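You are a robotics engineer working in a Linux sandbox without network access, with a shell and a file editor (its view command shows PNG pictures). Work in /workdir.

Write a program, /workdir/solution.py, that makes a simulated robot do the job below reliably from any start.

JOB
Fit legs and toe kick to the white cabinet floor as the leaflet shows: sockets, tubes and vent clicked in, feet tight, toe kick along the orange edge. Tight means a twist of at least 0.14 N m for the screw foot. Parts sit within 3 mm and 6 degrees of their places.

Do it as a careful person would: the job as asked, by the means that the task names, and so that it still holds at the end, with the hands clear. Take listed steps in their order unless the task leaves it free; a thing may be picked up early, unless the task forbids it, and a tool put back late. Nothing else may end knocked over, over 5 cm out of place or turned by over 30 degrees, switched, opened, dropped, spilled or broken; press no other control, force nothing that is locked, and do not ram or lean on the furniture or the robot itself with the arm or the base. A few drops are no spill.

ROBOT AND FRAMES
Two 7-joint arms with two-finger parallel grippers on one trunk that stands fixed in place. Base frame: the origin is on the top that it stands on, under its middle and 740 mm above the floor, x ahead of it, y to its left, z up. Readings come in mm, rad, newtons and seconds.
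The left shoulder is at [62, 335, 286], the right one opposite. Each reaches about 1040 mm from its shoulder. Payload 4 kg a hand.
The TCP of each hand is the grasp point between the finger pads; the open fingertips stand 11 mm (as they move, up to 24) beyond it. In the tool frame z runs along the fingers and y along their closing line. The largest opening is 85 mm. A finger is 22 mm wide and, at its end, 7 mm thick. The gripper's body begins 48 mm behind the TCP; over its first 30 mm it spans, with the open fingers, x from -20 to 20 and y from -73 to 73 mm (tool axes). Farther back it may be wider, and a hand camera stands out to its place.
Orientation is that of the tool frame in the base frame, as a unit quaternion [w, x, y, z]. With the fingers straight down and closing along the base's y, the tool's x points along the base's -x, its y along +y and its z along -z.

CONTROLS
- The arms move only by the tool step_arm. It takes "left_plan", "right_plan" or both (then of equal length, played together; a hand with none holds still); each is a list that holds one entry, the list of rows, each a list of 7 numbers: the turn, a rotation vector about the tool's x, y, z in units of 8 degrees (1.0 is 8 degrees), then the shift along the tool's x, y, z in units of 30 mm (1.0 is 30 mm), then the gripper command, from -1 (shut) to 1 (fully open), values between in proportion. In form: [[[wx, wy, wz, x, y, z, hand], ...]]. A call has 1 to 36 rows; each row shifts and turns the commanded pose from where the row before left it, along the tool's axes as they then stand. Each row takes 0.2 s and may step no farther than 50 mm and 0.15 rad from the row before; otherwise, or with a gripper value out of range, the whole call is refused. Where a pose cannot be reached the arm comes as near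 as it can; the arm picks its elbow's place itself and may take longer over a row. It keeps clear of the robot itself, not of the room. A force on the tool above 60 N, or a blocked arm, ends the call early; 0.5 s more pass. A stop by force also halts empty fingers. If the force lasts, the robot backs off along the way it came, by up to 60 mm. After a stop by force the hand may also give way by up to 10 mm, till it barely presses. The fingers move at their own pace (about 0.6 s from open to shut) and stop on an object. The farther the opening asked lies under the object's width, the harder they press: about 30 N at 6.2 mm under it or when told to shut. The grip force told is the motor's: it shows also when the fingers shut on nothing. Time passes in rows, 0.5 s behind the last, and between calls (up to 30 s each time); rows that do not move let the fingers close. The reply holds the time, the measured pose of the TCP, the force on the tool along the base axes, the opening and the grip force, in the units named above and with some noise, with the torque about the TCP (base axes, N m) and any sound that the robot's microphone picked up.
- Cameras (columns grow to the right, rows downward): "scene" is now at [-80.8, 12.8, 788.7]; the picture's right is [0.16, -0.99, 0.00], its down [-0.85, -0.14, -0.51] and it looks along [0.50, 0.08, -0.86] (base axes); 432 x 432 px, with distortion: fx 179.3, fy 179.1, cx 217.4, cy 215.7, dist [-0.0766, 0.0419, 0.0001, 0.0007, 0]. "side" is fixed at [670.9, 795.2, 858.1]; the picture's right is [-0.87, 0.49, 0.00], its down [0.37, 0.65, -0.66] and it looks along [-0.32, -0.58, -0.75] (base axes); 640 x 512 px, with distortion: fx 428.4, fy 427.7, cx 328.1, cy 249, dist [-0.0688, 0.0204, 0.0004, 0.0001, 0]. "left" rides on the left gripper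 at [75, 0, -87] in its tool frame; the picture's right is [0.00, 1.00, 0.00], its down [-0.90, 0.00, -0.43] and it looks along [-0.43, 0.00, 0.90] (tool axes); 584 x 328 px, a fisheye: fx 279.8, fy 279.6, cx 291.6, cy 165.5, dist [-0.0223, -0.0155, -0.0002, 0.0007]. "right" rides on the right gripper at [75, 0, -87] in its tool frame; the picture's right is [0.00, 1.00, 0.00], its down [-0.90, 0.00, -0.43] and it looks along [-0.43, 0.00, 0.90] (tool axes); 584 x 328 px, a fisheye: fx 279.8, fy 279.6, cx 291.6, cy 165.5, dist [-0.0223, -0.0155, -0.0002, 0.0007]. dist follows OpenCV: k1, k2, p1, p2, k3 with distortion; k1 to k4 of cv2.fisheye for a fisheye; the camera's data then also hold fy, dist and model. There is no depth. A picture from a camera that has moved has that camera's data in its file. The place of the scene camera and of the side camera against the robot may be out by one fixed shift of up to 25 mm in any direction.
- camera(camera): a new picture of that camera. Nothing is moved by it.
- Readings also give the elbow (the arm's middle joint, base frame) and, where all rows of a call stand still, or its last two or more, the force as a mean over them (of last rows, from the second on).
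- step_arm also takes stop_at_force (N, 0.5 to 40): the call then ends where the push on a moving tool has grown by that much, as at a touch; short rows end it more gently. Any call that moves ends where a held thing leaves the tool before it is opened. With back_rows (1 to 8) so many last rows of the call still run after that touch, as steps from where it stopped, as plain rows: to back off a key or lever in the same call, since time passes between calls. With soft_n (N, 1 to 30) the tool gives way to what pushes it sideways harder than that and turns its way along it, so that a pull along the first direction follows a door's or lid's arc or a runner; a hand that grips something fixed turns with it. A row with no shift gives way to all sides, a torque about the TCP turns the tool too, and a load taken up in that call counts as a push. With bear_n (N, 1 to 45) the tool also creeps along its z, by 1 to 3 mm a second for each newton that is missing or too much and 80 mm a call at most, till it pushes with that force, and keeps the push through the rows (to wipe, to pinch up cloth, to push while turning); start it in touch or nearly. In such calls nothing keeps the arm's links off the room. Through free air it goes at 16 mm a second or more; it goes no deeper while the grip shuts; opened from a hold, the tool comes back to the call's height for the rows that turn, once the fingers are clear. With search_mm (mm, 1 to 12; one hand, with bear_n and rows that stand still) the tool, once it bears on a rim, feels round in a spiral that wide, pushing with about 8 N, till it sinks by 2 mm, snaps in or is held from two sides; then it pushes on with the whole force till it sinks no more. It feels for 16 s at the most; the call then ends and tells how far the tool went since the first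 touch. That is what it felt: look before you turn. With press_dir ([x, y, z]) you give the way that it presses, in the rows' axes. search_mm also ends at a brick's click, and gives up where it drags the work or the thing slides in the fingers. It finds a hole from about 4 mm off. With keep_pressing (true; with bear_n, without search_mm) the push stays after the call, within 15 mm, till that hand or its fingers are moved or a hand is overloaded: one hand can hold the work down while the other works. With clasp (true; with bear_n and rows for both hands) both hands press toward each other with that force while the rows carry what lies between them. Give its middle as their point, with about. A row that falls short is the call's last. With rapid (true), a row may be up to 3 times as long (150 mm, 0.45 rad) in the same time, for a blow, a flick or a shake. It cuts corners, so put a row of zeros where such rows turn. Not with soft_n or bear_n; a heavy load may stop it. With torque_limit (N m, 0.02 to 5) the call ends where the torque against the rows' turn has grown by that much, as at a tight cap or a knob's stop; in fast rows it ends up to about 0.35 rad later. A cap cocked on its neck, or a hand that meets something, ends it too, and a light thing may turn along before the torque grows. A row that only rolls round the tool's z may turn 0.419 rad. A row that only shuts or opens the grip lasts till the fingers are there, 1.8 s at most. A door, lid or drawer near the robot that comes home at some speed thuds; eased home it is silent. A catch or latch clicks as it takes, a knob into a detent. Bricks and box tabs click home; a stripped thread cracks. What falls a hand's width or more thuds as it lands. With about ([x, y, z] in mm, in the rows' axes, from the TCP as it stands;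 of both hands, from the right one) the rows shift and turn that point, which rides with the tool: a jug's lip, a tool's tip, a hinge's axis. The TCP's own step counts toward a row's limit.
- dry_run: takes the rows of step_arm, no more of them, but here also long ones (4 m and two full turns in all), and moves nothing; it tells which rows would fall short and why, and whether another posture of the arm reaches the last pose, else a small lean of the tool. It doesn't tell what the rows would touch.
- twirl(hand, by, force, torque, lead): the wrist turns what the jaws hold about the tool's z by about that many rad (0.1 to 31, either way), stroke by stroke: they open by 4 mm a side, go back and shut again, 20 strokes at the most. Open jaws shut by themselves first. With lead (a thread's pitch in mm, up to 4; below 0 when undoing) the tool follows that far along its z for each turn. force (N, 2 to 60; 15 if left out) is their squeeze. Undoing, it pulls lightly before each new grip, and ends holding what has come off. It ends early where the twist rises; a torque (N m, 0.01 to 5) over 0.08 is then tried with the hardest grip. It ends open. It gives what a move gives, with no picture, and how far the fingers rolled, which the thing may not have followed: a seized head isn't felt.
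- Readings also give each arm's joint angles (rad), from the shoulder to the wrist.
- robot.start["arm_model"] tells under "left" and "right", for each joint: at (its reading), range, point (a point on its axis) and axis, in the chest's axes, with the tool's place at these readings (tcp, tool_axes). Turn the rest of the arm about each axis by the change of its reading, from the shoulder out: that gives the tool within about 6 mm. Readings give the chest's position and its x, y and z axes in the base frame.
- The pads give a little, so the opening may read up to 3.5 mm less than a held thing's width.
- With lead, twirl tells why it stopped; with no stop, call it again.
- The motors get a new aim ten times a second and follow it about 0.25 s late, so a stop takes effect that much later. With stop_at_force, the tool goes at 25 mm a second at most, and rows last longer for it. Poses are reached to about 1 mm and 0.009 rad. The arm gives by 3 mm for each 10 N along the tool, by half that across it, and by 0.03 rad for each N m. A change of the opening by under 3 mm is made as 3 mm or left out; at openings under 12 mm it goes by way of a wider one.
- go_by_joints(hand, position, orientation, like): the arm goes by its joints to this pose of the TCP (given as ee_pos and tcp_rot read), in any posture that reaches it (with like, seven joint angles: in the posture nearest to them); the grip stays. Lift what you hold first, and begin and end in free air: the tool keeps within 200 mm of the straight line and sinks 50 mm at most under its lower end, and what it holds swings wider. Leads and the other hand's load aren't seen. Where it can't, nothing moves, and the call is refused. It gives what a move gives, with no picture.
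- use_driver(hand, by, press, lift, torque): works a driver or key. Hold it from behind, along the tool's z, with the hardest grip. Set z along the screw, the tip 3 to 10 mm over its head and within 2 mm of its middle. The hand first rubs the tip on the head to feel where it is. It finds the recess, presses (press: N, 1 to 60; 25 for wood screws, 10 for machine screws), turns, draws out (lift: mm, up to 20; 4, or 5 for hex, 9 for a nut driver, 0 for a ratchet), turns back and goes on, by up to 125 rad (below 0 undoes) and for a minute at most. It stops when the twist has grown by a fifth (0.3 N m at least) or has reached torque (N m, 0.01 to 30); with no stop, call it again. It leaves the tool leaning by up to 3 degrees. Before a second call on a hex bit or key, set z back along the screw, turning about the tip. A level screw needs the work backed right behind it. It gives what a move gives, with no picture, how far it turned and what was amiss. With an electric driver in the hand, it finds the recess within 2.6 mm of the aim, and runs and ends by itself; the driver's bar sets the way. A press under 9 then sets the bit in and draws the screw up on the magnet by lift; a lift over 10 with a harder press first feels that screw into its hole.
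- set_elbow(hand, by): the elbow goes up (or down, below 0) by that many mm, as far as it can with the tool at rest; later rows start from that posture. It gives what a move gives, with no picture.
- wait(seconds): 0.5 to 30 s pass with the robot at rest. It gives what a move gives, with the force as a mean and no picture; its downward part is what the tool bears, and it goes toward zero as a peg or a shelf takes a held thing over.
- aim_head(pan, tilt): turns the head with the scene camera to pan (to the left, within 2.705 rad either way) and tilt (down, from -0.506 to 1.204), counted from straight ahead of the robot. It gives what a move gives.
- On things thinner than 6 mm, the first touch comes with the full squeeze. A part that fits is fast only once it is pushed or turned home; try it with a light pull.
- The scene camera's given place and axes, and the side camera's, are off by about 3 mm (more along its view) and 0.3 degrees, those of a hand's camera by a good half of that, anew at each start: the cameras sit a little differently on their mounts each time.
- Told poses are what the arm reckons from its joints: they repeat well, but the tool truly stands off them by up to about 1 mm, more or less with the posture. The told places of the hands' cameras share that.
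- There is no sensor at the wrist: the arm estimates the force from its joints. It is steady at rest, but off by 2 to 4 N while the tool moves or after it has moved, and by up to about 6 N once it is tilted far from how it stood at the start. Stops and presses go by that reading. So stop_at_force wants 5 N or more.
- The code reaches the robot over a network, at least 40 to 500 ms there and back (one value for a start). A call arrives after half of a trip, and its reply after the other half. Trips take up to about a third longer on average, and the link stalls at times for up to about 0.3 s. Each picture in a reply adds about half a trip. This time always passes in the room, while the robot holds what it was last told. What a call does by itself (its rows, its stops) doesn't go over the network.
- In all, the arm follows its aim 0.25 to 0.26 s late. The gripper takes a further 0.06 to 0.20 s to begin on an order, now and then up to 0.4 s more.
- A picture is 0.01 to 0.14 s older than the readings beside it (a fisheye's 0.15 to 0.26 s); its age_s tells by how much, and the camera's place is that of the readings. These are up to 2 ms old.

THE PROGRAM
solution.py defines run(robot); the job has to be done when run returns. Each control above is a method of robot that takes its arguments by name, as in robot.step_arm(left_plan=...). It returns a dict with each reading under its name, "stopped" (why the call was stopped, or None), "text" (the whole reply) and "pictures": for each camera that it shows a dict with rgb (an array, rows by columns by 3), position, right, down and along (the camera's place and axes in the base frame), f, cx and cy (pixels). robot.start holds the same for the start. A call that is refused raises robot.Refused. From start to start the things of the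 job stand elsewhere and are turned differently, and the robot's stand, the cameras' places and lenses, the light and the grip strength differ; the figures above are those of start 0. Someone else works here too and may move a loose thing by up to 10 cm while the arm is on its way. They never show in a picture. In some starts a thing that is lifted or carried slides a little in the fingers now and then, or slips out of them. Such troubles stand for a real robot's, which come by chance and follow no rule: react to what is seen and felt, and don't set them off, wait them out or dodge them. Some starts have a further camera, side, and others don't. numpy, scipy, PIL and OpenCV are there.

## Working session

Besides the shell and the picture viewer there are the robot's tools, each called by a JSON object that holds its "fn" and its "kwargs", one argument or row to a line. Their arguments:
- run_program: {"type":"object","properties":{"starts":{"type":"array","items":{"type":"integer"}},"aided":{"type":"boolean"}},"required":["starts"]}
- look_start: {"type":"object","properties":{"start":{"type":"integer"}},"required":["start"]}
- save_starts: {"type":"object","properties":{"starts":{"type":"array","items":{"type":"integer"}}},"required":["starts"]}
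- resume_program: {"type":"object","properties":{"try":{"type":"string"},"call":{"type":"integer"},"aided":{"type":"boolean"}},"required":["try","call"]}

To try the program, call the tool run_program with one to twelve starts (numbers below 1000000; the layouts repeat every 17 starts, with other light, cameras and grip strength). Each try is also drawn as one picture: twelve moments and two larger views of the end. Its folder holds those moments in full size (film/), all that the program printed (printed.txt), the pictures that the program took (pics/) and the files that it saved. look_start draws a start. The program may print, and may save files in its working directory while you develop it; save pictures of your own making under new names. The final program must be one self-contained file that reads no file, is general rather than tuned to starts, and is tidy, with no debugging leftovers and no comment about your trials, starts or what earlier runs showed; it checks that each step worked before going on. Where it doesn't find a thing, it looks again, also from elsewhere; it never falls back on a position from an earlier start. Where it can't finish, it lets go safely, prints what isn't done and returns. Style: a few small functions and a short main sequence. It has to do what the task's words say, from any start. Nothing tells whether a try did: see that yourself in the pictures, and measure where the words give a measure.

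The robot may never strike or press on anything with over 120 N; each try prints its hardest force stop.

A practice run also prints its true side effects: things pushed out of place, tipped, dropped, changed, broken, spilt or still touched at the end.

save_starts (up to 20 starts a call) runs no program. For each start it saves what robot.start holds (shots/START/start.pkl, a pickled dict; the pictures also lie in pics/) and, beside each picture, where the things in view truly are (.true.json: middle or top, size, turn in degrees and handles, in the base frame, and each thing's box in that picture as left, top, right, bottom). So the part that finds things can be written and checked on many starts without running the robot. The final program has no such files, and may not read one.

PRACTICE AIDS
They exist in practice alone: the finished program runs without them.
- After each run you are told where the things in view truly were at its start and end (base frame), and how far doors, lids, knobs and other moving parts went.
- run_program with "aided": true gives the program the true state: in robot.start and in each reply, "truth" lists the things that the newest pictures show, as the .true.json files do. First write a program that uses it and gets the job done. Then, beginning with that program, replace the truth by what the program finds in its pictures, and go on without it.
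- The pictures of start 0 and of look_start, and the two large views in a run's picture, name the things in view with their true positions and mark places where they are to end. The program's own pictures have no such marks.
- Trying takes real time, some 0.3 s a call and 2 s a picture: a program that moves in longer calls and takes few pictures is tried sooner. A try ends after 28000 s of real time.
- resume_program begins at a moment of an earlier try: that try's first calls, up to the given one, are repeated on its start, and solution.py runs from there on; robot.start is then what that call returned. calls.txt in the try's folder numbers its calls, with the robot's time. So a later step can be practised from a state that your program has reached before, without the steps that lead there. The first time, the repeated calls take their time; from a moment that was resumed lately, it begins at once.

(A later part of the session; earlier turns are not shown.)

```bash
cd /workdir; cat src/c_arm.py
```

```text
# ---------------------------------------------------------------- the arms

class Arm:
    """Kinematics of one arm. Its joints turn about z, y, z, y, z, y, z when it stands straight up."""

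    def __init__(self, start, hand):
        model = start["arm_model"][hand]
        chest, tool = frame(*start["chest position"]), frame(*model["tcp"])
        chest[:3, :3] = np.transpose(start["chest axes"])
        tool[:3, :3] = Rotation.from_matrix(np.transpose(model["tool_axes"])).as_matrix()
        self.hand, self.limits, self.at = hand, np.array(model["range"]), np.array(model["at"])
        self.tool, self.points = chest @ tool, apply(chest, np.array(model["point"]))
        self.axes = unit(np.array(model["axis"]) @ chest[:3, :3].T)
        self.tool, self.points, self.axes = self.forward(np.zeros(7))
        self.at = np.zeros(7)
        self.shoulder = self.points[1]

    def forward(self, angles):
        """Tool pose, joint places and joint axes for one posture or a stack of them."""
        vectors = (angles - self.at)[..., None] * self.axes
        turns = Rotation.from_rotvec(vectors.reshape(-1, 3)).as_matrix().reshape(*angles.shape, 3, 3)
        pose = np.zeros(angles.shape[:-1] + (4, 4)) + np.eye(4)
        points, axes = [], []
        for i in range(7):
            points.append(pose[..., :3, :3] @ self.points[i] + pose[..., :3, 3])
            axes.append(pose[..., :3, :3] @ self.axes[i])
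            pose[..., :3, :3] = pose[..., :3, :3] @ turns[..., i, :, :]
            pose[..., :3, 3] = points[-1] - pose[..., :3, :3] @ self.points[i]
        return pose @ self.tool, np.stack(points, -2), np.stack(axes, -2)

    def follow(self, goals, angles, rounds=6):
        """Postures near the given ones that reach the goals, and which of them are good."""
        for _ in range(rounds):
            poses, points, axes = self.forward(angles)
            error = np.c_[(goals - poses)[:, :3, 3] / 300, turn_of(goals @ inv(poses))]
            jacobian = np.concatenate([np.cross(axes, poses[:, None, :3, 3] - points) / 300, axes], -1)
            square = jacobian.swapaxes(1, 2) @ jacobian + 2e-4 * np.eye(6)
            angles = angles + np.clip(jacobian @ np.linalg.solve(square, error[..., None]), -0.4, 0.4)[..., 0]
        within = (angles > self.limits[:, 0] + 0.06) & (angles < self.limits[:, 1] - 0.06)
        return angles, within.all(1) & (abs(error).max(1) < 0.004) & (angles[:, 3] > 0.3)

    def reach(self, goals, swivel=0.0):
        """Elbow-up postures for the goals with the third joint at about swivel, and which are good."""
        upper, fore = norm(self.points[3] - self.shoulder), norm(self.points[5] - self.points[3])
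        wrist = goals[:, :3, 3] - norm(self.tool[:3, 3] - self.points[5]) * goals[:, :3, 2] - self.shoulder
        bend = np.arccos(np.clip(((wrist ** 2).sum(1) - upper ** 2 - fore ** 2) / (2 * upper * fore), -1, 1))
        ahead, aside = fore * np.sin(bend) * np.cos(swivel), fore * np.sin(bend) * np.sin(swivel)
        out = np.sqrt(np.maximum(wrist[:, 0] ** 2 + wrist[:, 1] ** 2 - aside ** 2, 1))
        pan = np.arctan2(wrist[:, 1], wrist[:, 0]) - np.arctan2(aside, out)
        lean = np.arctan2(out, wrist[:, 2]) - np.arctan2(ahead, upper + fore * np.cos(bend))
        signs = np.sign(self.axes[:, 1:].sum(1))
        angles = np.c_[pan, lean, swivel + 0 * pan, bend, np.zeros((len(goals), 3))]
        straight = self.forward(angles * signs)[0][:, :3, :3] @ self.tool[:3, :3].T
        rest = straight.swapaxes(1, 2) @ goals[:, :3, :3] @ self.tool[:3, :3].T
        flip = np.where(rest[:, 0, 2] < -0.3 * abs(rest[:, 1, 2]), -1, 1)
        angles[:, 4] = np.arctan2(flip * rest[:, 1, 2], flip * rest[:, 0, 2])
        angles[:, 5] = flip * np.arccos(np.clip(rest[:, 2, 2], -1, 1))
        angles[:, 6] = np.arctan2(flip * rest[:, 2, 1], -flip * rest[:, 2, 0])
        return self.follow(goals, (angles * signs + np.pi) % (2 * np.pi) - np.pi, 4)

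    def spine(self, angles):
        """Points along the middle of the links, from above the shoulder to the gripper's body."""
        poses, joints, _ = self.forward(angles)
        knots = [joints[..., 1, :], joints[..., 3, :], joints[..., 5, :], poses[..., :3, 3]]
        shares = ((0.45, 0.6, 0.8, 1.0), (0.2, 0.4, 0.6, 0.8, 1.0), (0.2, 0.4, 0.6, 0.8))
        return np.stack([a + share * (b - a) for a, b, some in zip(knots, knots[1:], shares) for share in some], -2)

    def skeleton(self, angles):
        """The spine of one posture, from the shoulder on."""
        spine = self.spine(angles)
        return np.vstack([self.shoulder, (self.shoulder + spine[0]) / 2, spine])


class Relief:
    """Heights of everything on the table, on a grid."""

    CELL, CORNER, SHAPE = 2.0, np.array([-240.0, -900.0]), (560, 900)

    def __init__(self, heights, things):
        self.heights = heights.copy()
        for thing in things:
            for solid in thing.kind.solids:
                points = apply(thing.pose, solid.skin(8))
                cells = np.round((points[:, :2] - self.CORNER) / self.CELL).astype(np.int32)[:, ::-1]
                layer = cv2.fillConvexPoly(np.zeros_like(heights), cv2.convexHull(cells), points[:, 2].max())
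                self.heights = np.maximum(self.heights, layer)
        self.heights = cv2.dilate(self.heights, np.ones((3, 3)))

    @classmethod
    def cells(cls):
        return cls.CORNER + cls.CELL * lattice(*map(np.arange, cls.SHAPE))

    def height(self, points):
        cells = np.clip(np.round((points[..., :2] - self.CORNER) / self.CELL), 0, np.array(self.SHAPE) - 1).astype(int)
        return self.heights[cells[..., 0], cells[..., 1]]

    def room_under(self, points):
        return points[..., 2] - self.height(points)

    def clearance(self, poses, points):
        """For each pose, the least height of the points above what lies under them."""
        chunks = (apply(poses[i:i + 500], points) for i in range(0, len(poses), 500))
        return np.concatenate([np.zeros(0)] + [self.room_under(chunk).min(-1) for chunk in chunks])


class Robot:
    """The robot's controls, with the newest readings kept at hand."""

    def __init__(self, controls):
        self.controls, self.reading = controls, controls.start
        self.arms = {hand: Arm(controls.start, hand) for hand in HANDS}
        self.opening = {hand: 85.0 for hand in HANDS}
        self.clicks = 0

    def call(self, control, **arguments):
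        """Run a control and return why it was stopped, or None."""
        try:
            reply = getattr(self.controls, control)(**arguments)
        except self.controls.Refused as refusal:
            raise Refusal(f"{control} was refused: {refusal}") from refusal
        self.reading = {**self.reading, **reply}
        self.clicks += any(word in str(reply.get("heard")) for word in ("snap", "click"))
        return reply["stopped"]

    def pose(self, hand):
        pose = frame(*self.reading[hand + "_ee_pos"])
        pose[:3, :3] = Rotation.from_quat(np.roll(self.reading[hand + "_tcp_rot"], -1)).as_matrix()
        return pose

    def angles(self, hand):
        return np.array(self.reading[hand + "_joint angles"])

    def skeleton(self, hand):
        return self.arms[hand].skeleton(self.angles(hand))

    def width(self, hand):
        return self.reading[hand + "_width"]

    def force(self, hand):
        return np.array(self.reading[hand + "_ft_force"])

    def rows(self, hand, steps, **options):
        plan = [[*map(float, step), self.opening[hand] / 42.5 - 1] for step in steps]
        return self.call("step_arm", **{hand + "_plan": [plan]}, **options)

    def move(self, hand, goal, stride=25.0, **options):
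        """Take the tool straight to the goal, by at most stride a row."""
        change = inv(self.pose(hand)) @ goal
        turn, shift = turn_of(change), change[:3, 3]
        count = int(np.clip(np.ceil(max(norm(shift) / stride, norm(turn) / 0.12)), 1, 36))
        shifts = Rotation.from_rotvec(np.outer(np.arange(count) / count, -turn)).apply(shift / count)
        return self.rows(hand, [(*np.degrees(turn / count) / 8, *step / 30) for step in shifts], **options)

    def reach(self, hand, goal, stride, force):
        """Move to the goal unless the tool touches something with this force on the way; returns whether it has."""
        before = self.force(hand)
        if self.move(hand, goal, stride, stop_at_force=force):
            return True
        short = norm((self.pose(hand) - goal)[:3, 3]) > 6
        if short and norm(self.force(hand) - before) < 0.6 * force:
            raise Trouble("the arm fell short")
        return short

    def nudge(self, hand, x=0.0, y=0.0, z=0.0, stride=25.0, **options):
        return self.move(hand, shifted(self.pose(hand), x, y, z), stride, **options)

    def press(self, hand, force, slide=(0, 0), **options):
        """Bear straight down with this force for a while, sliding sideways by so much."""
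        axes, count = self.pose(hand)[:3, :3], min(8 + int(norm(slide) / 3), 36)
        step = np.r_[0, 0, 0, slide @ axes[:2] / count / 30]
        return self.rows(hand, [step] * count, bear_n=force, press_dir=(-axes[2]).tolist(), **options)

    def grip(self, hand, opening):
        self.opening[hand] = float(np.clip(opening, 0, 85))
        self.rows(hand, np.zeros((2, 6)))

    def swing(self, hand, angles):
        """Go to a posture by the joints, in pieces that keep the tool near a straight line."""
        postures = np.linspace(self.angles(hand), angles, 21)
        poses = self.arms[hand].forward(postures)[0]
        places = poses[:, :3, 3]
        bow = norm(places - np.linspace(places[0], places[-1], 21), axis=1).max()
        if bow < 150 and places[:, 2].min() > min(places[0, 2], places[-1, 2]) - 30:
            quaternion = np.roll(Rotation.from_matrix(poses[-1, :3, :3]).as_quat(), 1)
            try:
                return self.call("go_by_joints", hand=hand, position=places[-1].tolist(),
                                 orientation=quaternion.tolist(), like=angles.tolist())
            except Refusal:
                if abs(postures[-1] - postures[0]).max() < 0.5:
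                    return self.move(hand, poses[-1])
        return self.swing(hand, postures[10]) or self.swing(hand, angles)


def other(hand):
    return HANDS[hand == "left"]


def link_rooms(arm, postures, relief, neighbour):
    """For each posture, the room that each bit of the links has to spare from the relief and from both arms."""
    spine = arm.spine(postures)
    hull = spine[:, :-2, None] + 56 * np.array([[1, 0, 0], [-1, 0, 0], [0, 1, 0], [0, -1, 0], [0, 0, -1]])
    apart = norm(spine[:, :, None] - neighbour, axis=-1).min(2)
    folded = norm(spine[:, -5:] - arm.shoulder, axis=-1)
    return np.hstack([relief.room_under(hull).reshape(len(postures), -1), apart - 150, folded - 148])


def link_room(arm, postures, relief, neighbour):
    return link_rooms(arm, postures, relief, neighbour).min(1)


class Paths:
    """Ways for an arm between two postures on which the gripper and its load, the cloud, pass freely."""

    def __init__(self, arm, start, goal, relief, cloud, neighbour):
        self.arm, self.ends, self.relief, self.cloud, self.neighbour = arm, np.array([start, goal]), relief, cloud, neighbour
        self.least = [np.minimum(room, room.min(1, keepdims=True).clip(-20)) - 1 for room in self.rooms(self.ends)]

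    def rooms(self, postures):
        """The room to spare at each point of the cloud, and at each bit of the links."""
        return (self.relief.room_under(apply(self.arm.forward(postures)[0], self.cloud)) - 20,
                link_rooms(self.arm, postures, self.relief, self.neighbour))

    def free(self, a, b):
        """Whether the straight way is free; near an end that lacks room itself, as much may be lacking."""
        postures = np.linspace(a, b, int(abs(b - a).max() / 0.02) + 2)
        away = abs(postures[:, None] - self.ends).max(-1, keepdims=True)
        return all((room >= (least + away * np.maximum(gain, -1.5 * least)).min(1).clip(None, 0)).all()
                   for room, least, gain in zip(self.rooms(postures), self.least, (100, 40)))

    def exits(self, end):
        """Routes that begin at this end: none at all, and straight up."""
        goals = np.array([shifted(self.arm.forward(end)[0], z=z) for z in (50, 110, 200, 320)])
        postures, good = self.arm.follow(goals, np.tile(end, (len(goals), 1)), 10)
        return [[end]] + [[end, posture] for posture in postures[good] if self.free(end, posture)]

    def shortened(self, route):
        last = next(i for i in range(len(route) - 1, 0, -1) if i == 1 or self.free(route[0], route[i]))
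        return [route[last]] + (self.shortened(route[last:]) if last < len(route) - 1 else [])

    def shortest(self):
        """The postures to go through, or None. Routes are grown at random from both ends till some meet."""
        if self.free(*self.ends):
            return [self.ends[1]]
        trees, random = [self.exits(end) for end in self.ends], np.random.default_rng(0)
        pairs, low, high = list(product(*trees)), *(self.arm.limits + [0.1, -0.1]).T
        for spread in np.linspace(0.3, 1.2, 25):
            pairs.sort(key=lambda pair: (norm(np.diff(pair[0] + pair[1][::-1], axis=0), axis=1) + 0.4).sum())
            for ahead, behind in pairs:
                if self.free(ahead[-1], behind[-1]):
                    return self.shortened(ahead + behind[::-1])
            pairs = []
            for side in 40 * [0, 1]:
                aim = self.ends[0] + random.uniform() * (self.ends[1] - self.ends[0])
                aim = np.clip(aim + spread * random.normal(size=7) * [0.6, 0.6, 0.5, 0.5, 0.5, 0.6, 1], low, high)
                route = min(trees[side], key=lambda near: norm(near[-1] - aim))
                via = route[-1] + (aim - route[-1]) * min(1, random.uniform(0.2, 1.2) / norm(aim - route[-1]))
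                if self.free(route[-1], via):
                    trees[side].append(route + [via])
                    nearest = min(trees[1 - side], key=lambda far: norm(far[-1] - via))
                    pairs += [(route + [via], far)[::1 - 2 * side] for far in (nearest, *trees[1 - side][:3])]
        return None
```

```bash
cd /workdir; cat src/d_vision.py
```

```text
# ---------------------------------------------------------------- seeing

MAST = [box((-132, 66), (-34, 34), (70, 108), ROBOT), Round(46, 0, 0, 75, ROBOT)] + [
    box((-40 - 0.235 * z, 20 - 0.235 * z), (-28, 28), (108 + z, 148 + z), ROBOT) for z in range(0, 400, 40)]


LEVELS = {0: (1, 1), HOLLOW: (0.15, 0.15), DARK: (0.15, 0.5), LIGHT: (0.7, 2.0), METAL: (0.25, 0.55), WHITE: (1.5, 2.4)}  # side, top


def ramp(values, zero, one):
    return np.clip((values - zero) / (one - zero), 0, 1)


def robot_clouds(robot):
    """Clouds of points, each round a convex piece of the robot."""
    clouds = [solid.skin(20) for solid in MAST]
    ball = 56 * unit(box((-1, 1), (-1, 1), (-1, 1), ROBOT).skin(1))
    for hand, arm in robot.arms.items():
        clouds += [apply(robot.pose(hand), cloud) for cloud in finger_clouds(robot.width(hand))]
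        clouds.append(Round(50, 0, 0, arm.shoulder[2] + 55, ROBOT, *arm.points[0, :2]).skin(30))
        spine = robot.skeleton(hand)[:-3]
        clouds += [np.vstack([a + ball, b + ball]) for a, b in zip(spine, spine[1:])]
    return clouds


def finger_clouds(width):
    clouds = [solid.skin(8) for solid in finger_solids(width)]
    for i, side in ((2, -1), (5, 1)):
        clouds[i] = np.vstack([clouds[i] - [0, 0, 7], box((-18, 18), (20 * side, 72 * side), (-90, -66), ROBOT).skin(8)])
    return clouds + [box((-36, 36), (-40, 40), (-100, -82), ROBOT).skin(8)]


class View:
    """A picture from a hand's fisheye camera."""

    def __init__(self, picture, hand, hidden, panel=None):
        """hidden: clouds of points, each round a convex piece of the robot."""
        self.hand, self.picture, self.hidden = hand, picture, hidden
        self.scene = []     # known things that may hide the one looked for, or stand behind it
        self.pose = frame(*picture["position"])
        self.pose[:3, :3] = np.transpose([picture["right"], picture["down"], picture["along"]])
        self.pose[:3, :3] = Rotation.from_matrix(self.pose[:3, :3]).as_matrix()
        red, green, blue = cv2.split(picture["rgb"].astype(np.float32))
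        tint = green - (red + blue) / 2
        table = (tint > 0.12 * green) & (green > np.maximum(blue, 40))
        level, cast = (np.median(green[table]), np.median(tint[table])) if table.sum() > 2000 else (100.0, 20.0)
        self.level, self.tint, self.warmth = green / level, tint / cast, (red - blue) / level
        self.lay_panel(panel)

    @property
    def eye(self):
        return self.pose[:3, 3]

    def project(self, points):
        x, y, z = np.moveaxis((points - self.eye) @ self.pose[:3, :3], -1, 0)
        radius = np.hypot(x, y) + 1e-9
        angle = np.minimum(np.arctan2(radius, z), 1.45)
        scale = angle * np.polyval([*self.picture["dist"][::-1], 1], angle ** 2) / radius
        lens = self.picture
        return np.stack([lens["f"] * x * scale + lens["cx"], lens["fy"] * y * scale + lens["cy"]], -1)

    def covered(self, clouds):
        mask = np.zeros(self.level.shape, np.uint8)
        for cloud in clouds:
            ahead = cloud[unit(cloud - self.eye) @ self.pose[:3, 2] > 0.15]
            if len(ahead) > 2:
                cv2.fillConvexPoly(mask, cv2.convexHull(np.round(self.project(ahead)).astype(np.int32)), 1)
        return mask

    @cached_property
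    def free(self):
        """1 where the picture shows the room, 0 at its rim and where the robot is in the way."""
        rows, columns = np.indices(self.level.shape)
        inside = np.hypot(columns - self.picture["cx"], rows - self.picture["cy"]) < 0.96 * self.picture["f"]
        return (inside & (cv2.dilate(self.covered(self.hidden), np.ones((5, 5))) == 0)).astype(np.float32)

    def hide(self, cloud):
        self.free *= cv2.dilate(self.covered([cloud]), np.ones((7, 7))) == 0

    def close_up(self):
        """The same view for what the hand holds, which only its own fingers can hide."""
        view = copy(self)
        view.hidden = [cloud for cloud in self.hidden if norm(cloud.mean(0) - self.eye) < 150]
        for name in ("free", "classes"):
            vars(view).pop(name, None)
        return view

    def lay_panel(self, panel):
        """Note where the cabinet floor's top lies in the picture."""
        self.on_panel = self.covered([] if panel is None else [apply(panel, PANEL_FACE)]).astype(np.float32)
        vars(self).pop("classes", None)

    @cached_property
    def classes(self):
        """How far each pixel is ground (table or cabinet floor), dark or light, and whether it counts."""
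        ground = ramp(self.tint / np.maximum(self.level, 0.05), 0.35, 0.65) * ramp(self.level, 0.28, 0.45)
        seen = self.on_panel * self.free > 0
        if seen.sum() > 500:
            ground = np.maximum(ground, seen * ramp(self.level / np.percentile(self.level[seen], 70), 0.8, 0.9))
        rest = (1 - ground) * ramp(abs(self.warmth) / np.maximum(self.level, 0.6), 0.3, 0.16)
        light = ramp(self.level, 0.65, 0.95)
        classes = np.dstack([ground, rest * (1 - light), rest * light, np.ones_like(light)])
        return (classes * self.free[..., None]).astype(np.float32)


def sample(image, pixels):
    return cv2.remap(image, pixels.astype(np.float32), None, cv2.INTER_LINEAR)


def cast(things, eye, rays):
    """The depth and shade that rays from the eye meet among these things."""
    depths, shades = np.full(rays.shape[:-1], np.inf), np.zeros(rays.shape[:-1], int)
    for thing in things:
        sight = thing.middle - eye
        near = sight @ sight - (rays @ sight) ** 2 < (thing.kind.radius + 1) ** 2
        if near.any():
            depth, shade = thing.kind.cast(apply(inv(thing.pose), eye[None])[0], rays[near] @ thing.pose[:3, :3])
            depths[near], shades[near] = np.minimum(depth, depths[near]), np.where(depth < depths[near], shade, shades[near])
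    return depths, shades


def expected_level(view, kind, pose, points):
    """How bright the view should be in line with these points of the part's frame; the table is 1."""
    spots = apply(pose, points + np.array([[0, 0, 0], [0.013, 0.007, 0], [0, 0.005, 0.011], [-0.004, 0.012, -0.006]])[:, None])
    rays = unit(spots - view.eye)
    depths, shades = cast([Thing(kind, pose), *view.scene], view.eye, rays)
    hits = rays * np.minimum(depths, 1e4)[..., None]
    normals = np.linalg.svd((hits - hits.mean(0)).swapaxes(0, 1))[2][:, 2]
    upward = ramp(-np.sign((normals * rays[0]).sum(1)) * normals[:, 2], 0.1, 0.9)
    side, top = np.transpose([LEVELS[shade] for shade in shades[0]])
    on_panel = (kind.name != PANEL.name) * sample(view.on_panel, view.project(spots[:1]))[0]
    top = np.minimum(top, 2.4 - 1.1 * on_panel)     # before the cabinet floor even a light part looks dim
    return np.where(shades[0], side + upward * (top - side), 1 + 1.3 * on_panel)


def unseen(view, thing):
    """The share of the thing's dark faces in whose place the view shows bare ground, and that of it which others hide."""
    across = np.linalg.svd((thing.middle - view.eye)[None])[2][1:]
    points = thing.middle + thing.kind.radius * lattice(*2 * [np.linspace(-1.1, 1.1, 70)]) @ across
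    (depths, shades), (others, _) = (cast(things, view.eye, unit(points - view.eye)) for things in ([thing], view.scene))
    ground, _, _, seen = sample(view.classes, view.project(points))[np.isin(shades, (HOLLOW, DARK))].sum(0)
    return ground / (seen + 20), (others < depths)[shades > 0].mean()


def outline(view, kind, pose):
    """Points of the part at which the view should show an edge, ways across it, and the step in brightness."""
    eye = apply(inv(pose), view.eye[None])[0]
    spacing = norm(eye - kind.middle) / 70
    points, ways = (np.vstack(some) for some in zip(*(solid.edges(spacing, eye) for solid in kind.solids)))
    across = unit(np.cross(ways, points - eye))
    before, after = (expected_level(view, kind, pose, points + 0.15 * side * across) for side in (-1, 1))
    shown = (abs(np.log(after / before)) > 0.5) & (sample(view.free, view.project(apply(pose, points))[None])[0] > 0.99)
    return points[shown], across[shown], (after - before)[shown]


def edge_profiles(view, kind, place, values, offsets):
    """Edge strength across each point of the outline, and how each value moves those points, in pixels."""
    pose = place(view, values)
    points, across, steps = outline(view, kind, pose)
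    if not len(points):
        return np.zeros((0, len(offsets))), np.zeros((0, len(values)))
    pixels = view.project(apply(pose, points))
    normals = unit(view.project(apply(pose, points + 0.1 * across)) - pixels)
    moves = [((view.project(apply(place(view, values + 0.01 * step), points)) - pixels) * normals).sum(1) / 0.01
             for step in np.eye(len(values))]
    normals = normals[:, None]
    line, sideways = pixels[:, None] + offsets[:, None] * normals, normals[..., ::-1] * [1, -1]
    rise = sum(way * sample(view.level, line + 0.7 * way * normals + side * sideways)
               for way, side in product((-1, 1), (-1, 0, 1))) / 3
    shiny = kind is VENT        # it may mirror anything
    strength = abs(rise) / 1.2 if shiny else np.maximum(rise * np.sign(steps)[:, None], 0) / (abs(steps)[:, None] + 0.15)
    return strength * (sample(view.free, line) > 0.99), np.transpose(moves)


def fit(views, kind, place, spread, start=None):
    """Lay the part's outline on the edges in the views.

    place(view, values) gives its pose; spread tells how far from zero each value may well be.
    Returns the values, the share of the outline that lies on edges, and the values' uncertainty.
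    """
    spread = np.array(spread, float)
    values = np.zeros(len(spread)) if start is None else np.array(start, float)
    random = np.random.default_rng(0)
    for stage in range(4):
        span = 6 if stage or start is not None else 40
        offsets = np.arange(-span, span + 0.1, 0.5)
        strength, moves = map(np.vstack, zip(*(edge_profiles(view, kind, place, values, offsets) for view in views)))
        if len(moves) < 12:
            return values, 0.0, spread
        change = np.zeros(len(values))
        for scale in (1.0, 0.4, 0.15) if span > 6 else ():
            tries = change + scale * spread * random.normal(size=(1500, len(values))) * (np.arange(1500)[:, None] > 0)
            blurred = cv2.GaussianBlur(strength, (0, 1), 1 + 2 * scale)
            columns = np.clip(np.round(2 * (tries @ moves.T + span)).astype(int), 0, len(offsets) - 1)
            merit = (blurred / (blurred + 0.12))[np.arange(len(moves)), columns].mean(1)
            change = tries[np.argmax(merit - 0.008 * ((tries / spread) ** 2).sum(1))]
        for window in (2.0, 1.5, 1.2, 1.0, 1.0, 1.0, 1.0, 1.0):
            nearby = np.exp(-0.5 * ((offsets - (moves @ change)[:, None]) / window) ** 2)
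            energy = (nearby * strength ** 2).sum(1) + 1e-9
            found = (nearby * strength ** 2) @ offsets / energy
            trust = energy / (energy + 0.012 * nearby.sum(1)) / (1 + ((found - moves @ change) / (0.5 * window)) ** 2)
            stiffness = moves.T @ (trust[:, None] * moves) + np.diag(spread ** -2.0)
            change = np.linalg.solve(stiffness, moves.T @ (trust * found) - values / spread ** 2)
        values = values + change
    return values, float((trust > 0.3).mean()), np.sqrt(np.diag(inv(stiffness)))


def fit_resting(views, thing, spread=(3, 3, 5)):
    """The thing's pose slid and turned on its support to suit the views, and how well it then suits them."""
    middle, pose = thing.middle, thing.pose
    turns = len(thing.kind.yaws(pose, 30)) > 1

    def place(view, values):
        return frame(*middle + values[[0, 1, 3]], yaw=values[2] * turns) @ frame(*-middle) @ pose

    values, share, _ = fit(views, thing.kind, place, [*spread, 3 if thing.kind is BOARD and len(views) > 1 else 1e-3])
    return place(None, values), share


def fit_leaning(views, thing):
    """The thing's pose shifted and tipped any way to suit the views, and how well it then suits them."""
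    middle, pose = frame(*thing.middle), thing.pose
    for spread in ((5, 5, 6, 8, 12, 12), (2, 2, 2, 4, 4, 4)):
        values, share, _ = fit(views, thing.kind, lambda _, values: middle @ frame(*values) @ inv(middle) @ pose, spread)
        pose = middle @ frame(*values) @ inv(middle) @ pose
    return pose, share


def likely_poses(views, guesses):
    """How a part may lie, going by the guesses, as (merit, thing): resting at any heading, or leaning on something."""
    def judged(guess, pose, share):
        thing = Thing(guess.kind, pose, 2, guess.belief)
        bare, hidden = np.mean([unseen(view, thing) for view in views], axis=0)
        return share - bare - 0.4 * hidden, thing

    found = []
    for guess in guesses:
        for yaw in guess.kind.yaws(guess.pose, 30):
            turned = Thing(guess.kind, frame(*guess.middle, yaw) @ frame(*-guess.middle) @ guess.pose)
            found.append(judged(guess, *fit_resting(views, turned, (4, 4, 10))))
    for _, guess in sorted(found, key=lambda entry: -entry[0])[:5]:
        for spin in (0, 30, 60) if guess.kind is SOCKET and guess.pose[2, 2] < 0.9 else (0,):
            spun = Thing(guess.kind, guess.pose @ frame(yaw=spin))
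            pose, share = fit_leaning(views, spun)
            found += [judged(guess, *fit_resting(views, spun)), judged(guess, pose, share - 0.08)]
    return found


def fit_held(view, kind, tool, hold, spread):
    """The tool's pose in the held part's frame as the view shows it, and how well that suits the view.

    spread: for a level shift, a slide along the tool's x and its z, a turn between the pads and one about the part's axis.
    """
    def place(view, values):
        x, y, along, deep, pitch, yaw = values
        return shifted(tool, x, y) @ frame(along, 0, 18 + deep, pitch=pitch) @ frame(z=-18) @ inv(hold) @ frame(yaw=yaw)

    values, share, _ = fit([view], kind, place, [spread[0], *spread])
    return inv(place(None, values)) @ tool, share


def peg_turn(view, tool, hold):
    """By how many degrees a held socket must be turned to have its pegs where the view shows them."""
    pose = tool @ inv(hold)
    eye = apply(inv(pose), view.eye[None])[0]
    points = lattice(np.arange(-40, 40, 0.5), np.arange(-40, 40, 0.5), [0.0])[:, :, 0]
    pixels = view.project(apply(pose, points))
    shown = np.isinf(Round(25.6, 0, 10.7, 37, DARK).entry(eye, unit(points - eye))) & (sample(view.free, pixels) > 0.99)
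    darkness = ramp(sample(view.level, pixels), 0.6, 0.35) * shown
    usual = cv2.blur(darkness, (41, 41)) / (cv2.blur(1.0 * shown, (41, 41)) + 1e-6)
    evidence = darkness * -np.log(np.clip(usual, 0.2, 1)) - (1 - darkness)      # a dark backdrop says nothing
    shown &= abs(norm(points, axis=-1) - 22) < 9

    def merit(turn):
        back = frame(yaw=-turn)
        spot = apply(back, eye[None])[0]
        return evidence[shown][SOCKET.cast(spot, unit(apply(back, points[shown]) - spot))[1] > 0].sum()

    rough = frame(yaw=-max(range(-44, 46, 2), key=merit)) @ hold
    return np.degrees(turn_of(hold @ inv(fit_held(view, SOCKET, tool, rough, (1, 0.2, 0.2, 0.01, 3))[0]))[2])


def chamfer_evidence(view, pose):
    """Above zero if the view shows the vent's lead-in chamfers at its foot, as the pose has them; below if at its top."""
    def place(view, values):
        return pose @ frame(z=19) @ frame(*values) @ frame(z=-19)

    pose = place(None, fit([view], VENT, place, (0.5, 4, 1, 0.7, 0.7, 0.7))[0])
    eye, evidence = apply(inv(pose), view.eye[None])[0], 0.0
    for (a, b, sign), side, up in product(CHAMFER_LINES, (-1, 1), (-1, 1)):
        points = (np.linspace(a, b, 6) - VENT.middle) * [side, np.sign(eye[1]), up] + VENT.middle
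        pixels = view.project(apply(pose, points))
        shown = VENT_CORE.cast(eye, unit(points - eye))[0] > norm(points - eye, axis=1) - 1
        if shown.all() and sample(view.free, pixels[None]).min() > 0.99:
            way = pixels[-1] - pixels[0]
            across = np.arange(-4, 4.1, 0.5)[:, None] * unit(way)[::-1] * [1, -1]
            profile = np.log(sample(view.level, pixels[:, None] + across).mean(0) + 0.15)
            slope = abs(profile[2:] - profile[:-2])
            peak = max((slope[5:-5] - (slope[2:-8] + slope[8:-2]) / 2).max(), 0)
            evidence += up * sign * (peak / (peak + 0.03) - 0.35) * min(norm(way) / 8, 1)
    return evidence


def calibrate(views, panel):
    """The cabinet floor's pose, and for each hand the shift and turn that its camera's told pose needs."""
    def correction(hand, values):
        x, y, z, *angles = values[3:].reshape(2, 6)[HANDS.index(hand)]
        return frame(x, y, z, *angles)

    def place(view, values):
        pose = panel @ frame(values[0], values[1], 0, values[2])
        return pose if view is None else view.pose @ inv(correction(view.hand, values)) @ inv(view.pose) @ pose

    values, _, _ = fit(views, PANEL, place, [3, 3, 1] + 2 * [2, 2, 2, 0.25, 0.25, 0.25], np.zeros(15))
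    return place(None, values), {hand: correction(hand, values) for hand in HANDS}
```

```bash
cd /workdir; cat src/e_find.py src/f_plan.py
```

```text
# ---------------------------------------------------------------- finding things

PIXEL = 3.0
EVIDENCE = {0: (1, -0.6, -1.5), HOLLOW: (-1, 1, -1), DARK: (-1, 1, -1), LIGHT: (-1, -0.3, 1), METAL: (-1, 0.3, 1),
            WHITE: (-1, -1, 1)}   # what ground, dark and light say for a shade; 0 is the margin round a part


def level_points(cells, z):
    return np.concatenate([cells, (z + 0 * cells[..., 0])[..., None]], -1)


@lru_cache(None)
def stencil(kind, rest, yaw):
    """The part as seen from above: for each layer of height, what each cell says for it."""
    pose = frame(yaw=yaw) @ kind.rests[rest]
    reach = np.ceil(abs(apply(pose, kind.points)[:, :2]).max(0) / PIXEL) + 4
    cells = level_points(PIXEL * lattice(*(np.arange(-n, n + 1) for n in reach)), 0)
    eye = apply(inv(pose), np.array([[0, 0, 1e5]]))[0]
    depth, shades = kind.cast(eye, unit(apply(inv(pose), cells) - eye))
    heights = np.where(shades, 1e5 - depth, -1).astype(np.float32)
    margin = np.where(cv2.dilate(heights, disc(1)) < 0, cv2.dilate(heights, disc(3)), -1)
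    heights = np.where(shades, heights, margin)
    shades[shades == HOLLOW] = DARK if kind is not PANEL else WHITE
    weights = np.zeros(shades.shape + (3,), np.float32)
    for shade in np.unique(shades):
        group = (shades == shade) & (heights >= 0)
        weights[group] = np.array(EVIDENCE[shade]) / group.sum() / len(np.unique(shades))
    layers = 8 * np.round(heights / 8)
    return {z: weights * (layers == z)[..., None] for z in np.unique(layers[heights >= 0])}


def best_views(views, thing, count=3):
    """The views that show the thing largest, from above and with the least in the way."""
    def merit(view):
        sight = view.eye - thing.middle
        shown = sample(view.free, view.project(thing.points[::7])[None]).mean()
        return shown ** 2 * sight[2] ** 2 / norm(sight) ** 4
    merits = np.array([merit(view) for view in views])
    return [views[i] for i in np.argsort(-merits)[:count] if merits[i] >= 0.15 * merits.max()]


def support_under(panel, points):
    """The height of the table or the cabinet floor under the points."""
    if panel is None:
        return np.zeros(points.shape[:-1])
    return PANEL_TOP * (abs((points[..., :2] - panel[:2, 3]) @ panel[:2, :2]) < (113, 180)).all(-1)


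class Search:
    """A search for parts in a stretch of the table, in the views laid over each other at several heights."""

    def __init__(self, views, panel, low, high):
        self.views, self.layers = views, {}
        self.cells = lattice(*(np.arange(a, b, PIXEL) for a, b in zip(low, high)))
        self.support = support_under(panel, self.cells)

    def layer(self, z):
        if z not in self.layers:
            points, total = level_points(self.cells, self.support + z), 1e-4
            for view in self.views:
                distance = norm(view.eye - points, axis=-1)
                weight = ((view.eye[2] - points[..., 2]) / distance) ** 6 * (400 / distance) ** 2
                total = total + weight[..., None] * sample(view.classes, view.project(points))
            self.layers[z] = (total[..., :3] / (total[..., 3:] + 0.02)).astype(np.float32)
        return self.layers[z]

    def scores(self, kind, rest, yaw):
        total = 0
        for z, weights in stencil(kind, rest, yaw).items():
            rows, columns = np.array(weights.shape[:2]) // 2
            layer = cv2.copyMakeBorder(self.layer(z), rows, rows, columns, columns, cv2.BORDER_CONSTANT)
            total = total + cv2.matchTemplate(layer, weights, cv2.TM_CCORR)
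        return total

    def find(self, kind, count, barred=False, doubt=0.0):
        """Likely places of the part as (merit, thing), up to count for each resting pose.

        barred: cells to leave out. doubt: what a rare resting pose loses in merit; None leaves those out.
        """
        size, found = np.ptp(kind.points, axis=0).max(), []
        for rest, (_, _, rarity) in enumerate(kind.leans):
            if rarity != USUAL and doubt is None:
                continue
            yaws = kind.yaws(kind.rests[rest], 5 if size > 100 else 15)
            scores = np.array([self.scores(kind, rest, yaw) for yaw in yaws])
            best = np.where(barred, -1, scores.max(0))
            for _ in range(count):
                cell = np.unravel_index(best.argmax(), best.shape)
                if best[cell] < 0.12:
                    break
                pose = frame(*self.cells[cell], self.support[cell], yaws[scores[:, cell[0], cell[1]].argmax()])
                thing = Thing(kind, pose @ kind.rests[rest], belief=float(rest == 0))
                views = best_views(self.views, thing)
                for spread in ((5, 5, 2) if size > 200 else (3, 3, 7), (1.5, 1.5, 1.5)):
                    thing.pose, share = fit_resting(views, thing, spread)
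                found.append((best[cell] + share - (0 if rarity == USUAL else doubt), thing))
                best[norm(self.cells - self.cells[cell], axis=-1) < 28] = -1
        return sorted(found, key=lambda entry: -entry[0])


def footprint(thing, cells, margin):
    """Which cells of an even grid lie under the thing, or within the margin of it."""
    size = cells[1, 0, 0] - cells[0, 0, 0]
    mask = np.zeros(cells.shape[:2], np.uint8)
    corners = np.round((thing.points[:, :2] - cells[0, 0]) / size).astype(np.int32)
    cv2.fillConvexPoly(mask, cv2.convexHull(corners[:, ::-1].copy()), 1)
    return cv2.dilate(mask, disc(margin / size)) > 0


def disc(radius):
    return cv2.getStructuringElement(cv2.MORPH_ELLIPSE, (2 * round(radius) + 1,) * 2)


def overlap(a, b):
    """Whether two things cannot both be where they are thought to be."""
    def depth(one, two):
        points = apply(inv(two.pose) @ one.pose, np.vstack([one.kind.middle, one.kind.points]))
        return (np.ptp(two.kind.points, axis=0) / 2 - abs(points - two.kind.middle)).min(1).max()
    return norm(a.middle - b.middle) < 220 and max(depth(a, b), depth(b, a)) > 7


def alike(a, b):
    return a.kind is b.kind and norm(a.middle - b.middle) < 8 and abs(a.pose[2, 2] - b.pose[2, 2]) < 0.2


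def orange_side_first(views, panel):
    """The cabinet floor's pose, turned so that the orange edge lies toward its -x."""
    def orange(x):
        edge = apply(panel, lattice([x - 2, x, x + 2], np.arange(-70, 71, 10), [9, PANEL_TOP]).reshape(1, -1, 3))
        return sum((sample(view.warmth * view.free, view.project(edge)) > 0.8).sum() for view in views)
    return panel if orange(-113) >= orange(113) else panel @ frame(yaw=180)


def bare_cells(views, panel):
    """Which cells of the relief some view shows as bare table or cabinet floor."""
    cells = Relief.cells()
    points = level_points(cells, support_under(panel, cells) + 2)
    bare = np.zeros(Relief.SHAPE, bool)
    for view in views:
        steep = unit(view.eye - points)[..., 2] > 0.6
        bare |= steep & (sample(view.classes[..., 0].copy(), view.project(points)) > 0.6)
    return bare


def table_and_leaflet(bare):
    """The cells of the table, and those under the leaflet: the one wide thing on it that is not the cabinet floor."""
    def filled(mask):
        count, labels, stats, _ = cv2.connectedComponentsWithStats(mask)
        if count < 2:
            return mask > 0
        largest = cv2.findNonZero((labels == 1 + stats[1:, cv2.CC_STAT_AREA].argmax()).astype(np.uint8))
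        return cv2.fillConvexPoly(np.zeros_like(mask), cv2.convexHull(largest), 1) > 0

    table = filled(cv2.morphologyEx(bare.astype(np.uint8), cv2.MORPH_OPEN, disc(3)))
    hidden = (table & ~bare).astype(np.uint8)
    return table, filled(cv2.morphologyEx(hidden, cv2.MORPH_OPEN, np.ones((45, 130), np.uint8)))


# ---------------------------------------------------------------- choosing grasps

HOVER = 70.0


def opening_for(width):
    return min(85.0, width + 10)


def hover_over(tools):
    """The poses from which the tool comes down, with the part staying between the pads."""
    across = tools[..., :3, 1]
    hovers = tools.copy()
    hovers[..., :3, 3] += HOVER * unit(np.array([0, 0, 1]) - across * across[..., 2:])
    return hovers


def postures_for(arm, tools, relief, neighbour):
    """For each tool pose, a posture at the hover from which the arm can come down, and its cost (inf if none)."""
    postures, costs = np.zeros((len(tools), 7)), np.full(len(tools), np.inf)
    for swivel in (0.0, 0.7, -0.7, 1.3, -1.3):
        todo = np.flatnonzero(np.isinf(costs) & (norm(tools[:, :3, 3] - 310 * tools[:, :3, 2] - arm.shoulder, axis=1) < 735))
        if not len(todo):
            break
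        low, good = arm.reach(tools[todo], swivel)
        if not good.any():
            continue
        todo, low = todo[good], low[good]
        high, good = arm.follow(hover_over(tools[todo]), low, 4)
        good &= abs(high - low).max(1) < 0.9
        good &= np.minimum(link_room(arm, low, relief, neighbour), link_room(arm, high, relief, neighbour)) > 0
        room = np.minimum(*(np.minimum(q - arm.limits[:, 0], arm.limits[:, 1] - q).min(1) for q in (low, high)))
        strain = 0.3 * abs(swivel) + 3 * np.maximum(0.3 - room, 0) + 2 * np.maximum(0.6 - low[:, 3], 0)
        postures[todo[good]], costs[todo[good]] = high[good], strain[good]
    return postures, costs


def tool_costs(tools, widths, relief, least=0.8):
    """What speaks against these tool poses round a resting part: leaning and tight room; inf if they don't fit."""
    costs = np.full(len(tools), np.inf)
    lean, roll = np.arccos(np.clip(-tools[:, 2, 2], -1, 1)), abs(tools[:, 2, 1])
    for width in np.unique(widths):
        todo = np.flatnonzero((widths == width) & (lean < 1.35) & (roll < 0.52))
        cloud = np.vstack([gripper_points(opening_for(width))] + [tip.skin(8) for tip in finger_solids(width + 4)[::3]])
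        for points in (cloud[::9], cloud):
            todo = todo[relief.clearance(tools[todo], points) > least]
        todo = todo[relief.clearance(hover_over(tools[todo]), cloud[::3]) > 10]
        roomy = gripper_points(opening_for(width), 6.0)
        roomy = roomy[roomy[:, 2] < tip_reach(width) - 12]
        tight = relief.clearance(tools[todo], roomy) < 0
        costs[todo] = 0.8 * lean[todo] ** 2 + 2 * roll[todo] + 0.6 * tight
    return costs


Options = namedtuple("Options", "costs tools postures")     # each by pose, grasp and spin


def options(kind, poses, relief, arms, grasp=None):
    """For each hand: what it costs to hold the part at each pose by each grasp, at each spin about its axis.

    arms: for each hand, its arm and the skeleton of the other one. grasp: the only one to consider, with some leniency.
    """
    holds, widths = kind.grasps[:2] if grasp is None else (grasp.hold[None], np.array([grasp.width]))
    spins = np.array([frame(yaw=yaw) for yaw in np.arange(0, 360, 360 / (kind.symmetry or 24))])
    tools = np.array(poses)[:, None, None] @ spins @ holds[:, None]
    flat = tools.reshape(-1, 4, 4)
    common = tool_costs(flat, np.broadcast_to(widths[:, None], tools.shape[:3]).ravel(), relief, -2 if grasp else 0.8)
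    fitting, found = np.isfinite(common), {}
    for hand, (arm, neighbour) in arms.items():
        costs, postures = common.copy(), np.zeros((len(flat), 7))
        postures[fitting], strain = postures_for(arm, flat[fitting], relief, neighbour)
        costs[fitting] += strain
        found[hand] = Options(costs.reshape(tools.shape[:3]), tools, postures.reshape(*tools.shape[:3], 7))
    return found


def may_fit_with(kind, holds, widths):
    """Which grasps will do for fitting the part, not just for moving it."""
    upright = -holds[:, 2, 2]
    if kind is SOCKET:      # the camera has to see the pegs
        sight = unit(apply(holds, np.array([[75.0, 0, -87]]))[:, 0])
        return (widths < 45) & (upright > 0.6) & (sight[:, 2] < 0.8)
    if kind is FOOT:        # the wrist has to turn it
        return (widths > 45) & (upright > 0.995)
    if kind is VENT:
        return (widths < 20) & (abs(holds[:, 1, 3]) < 12) & (upright > 0.85)
    return upright > {TUBE: 0.45, CLIP: 0.8, BOARD: 0.9}[kind]
```

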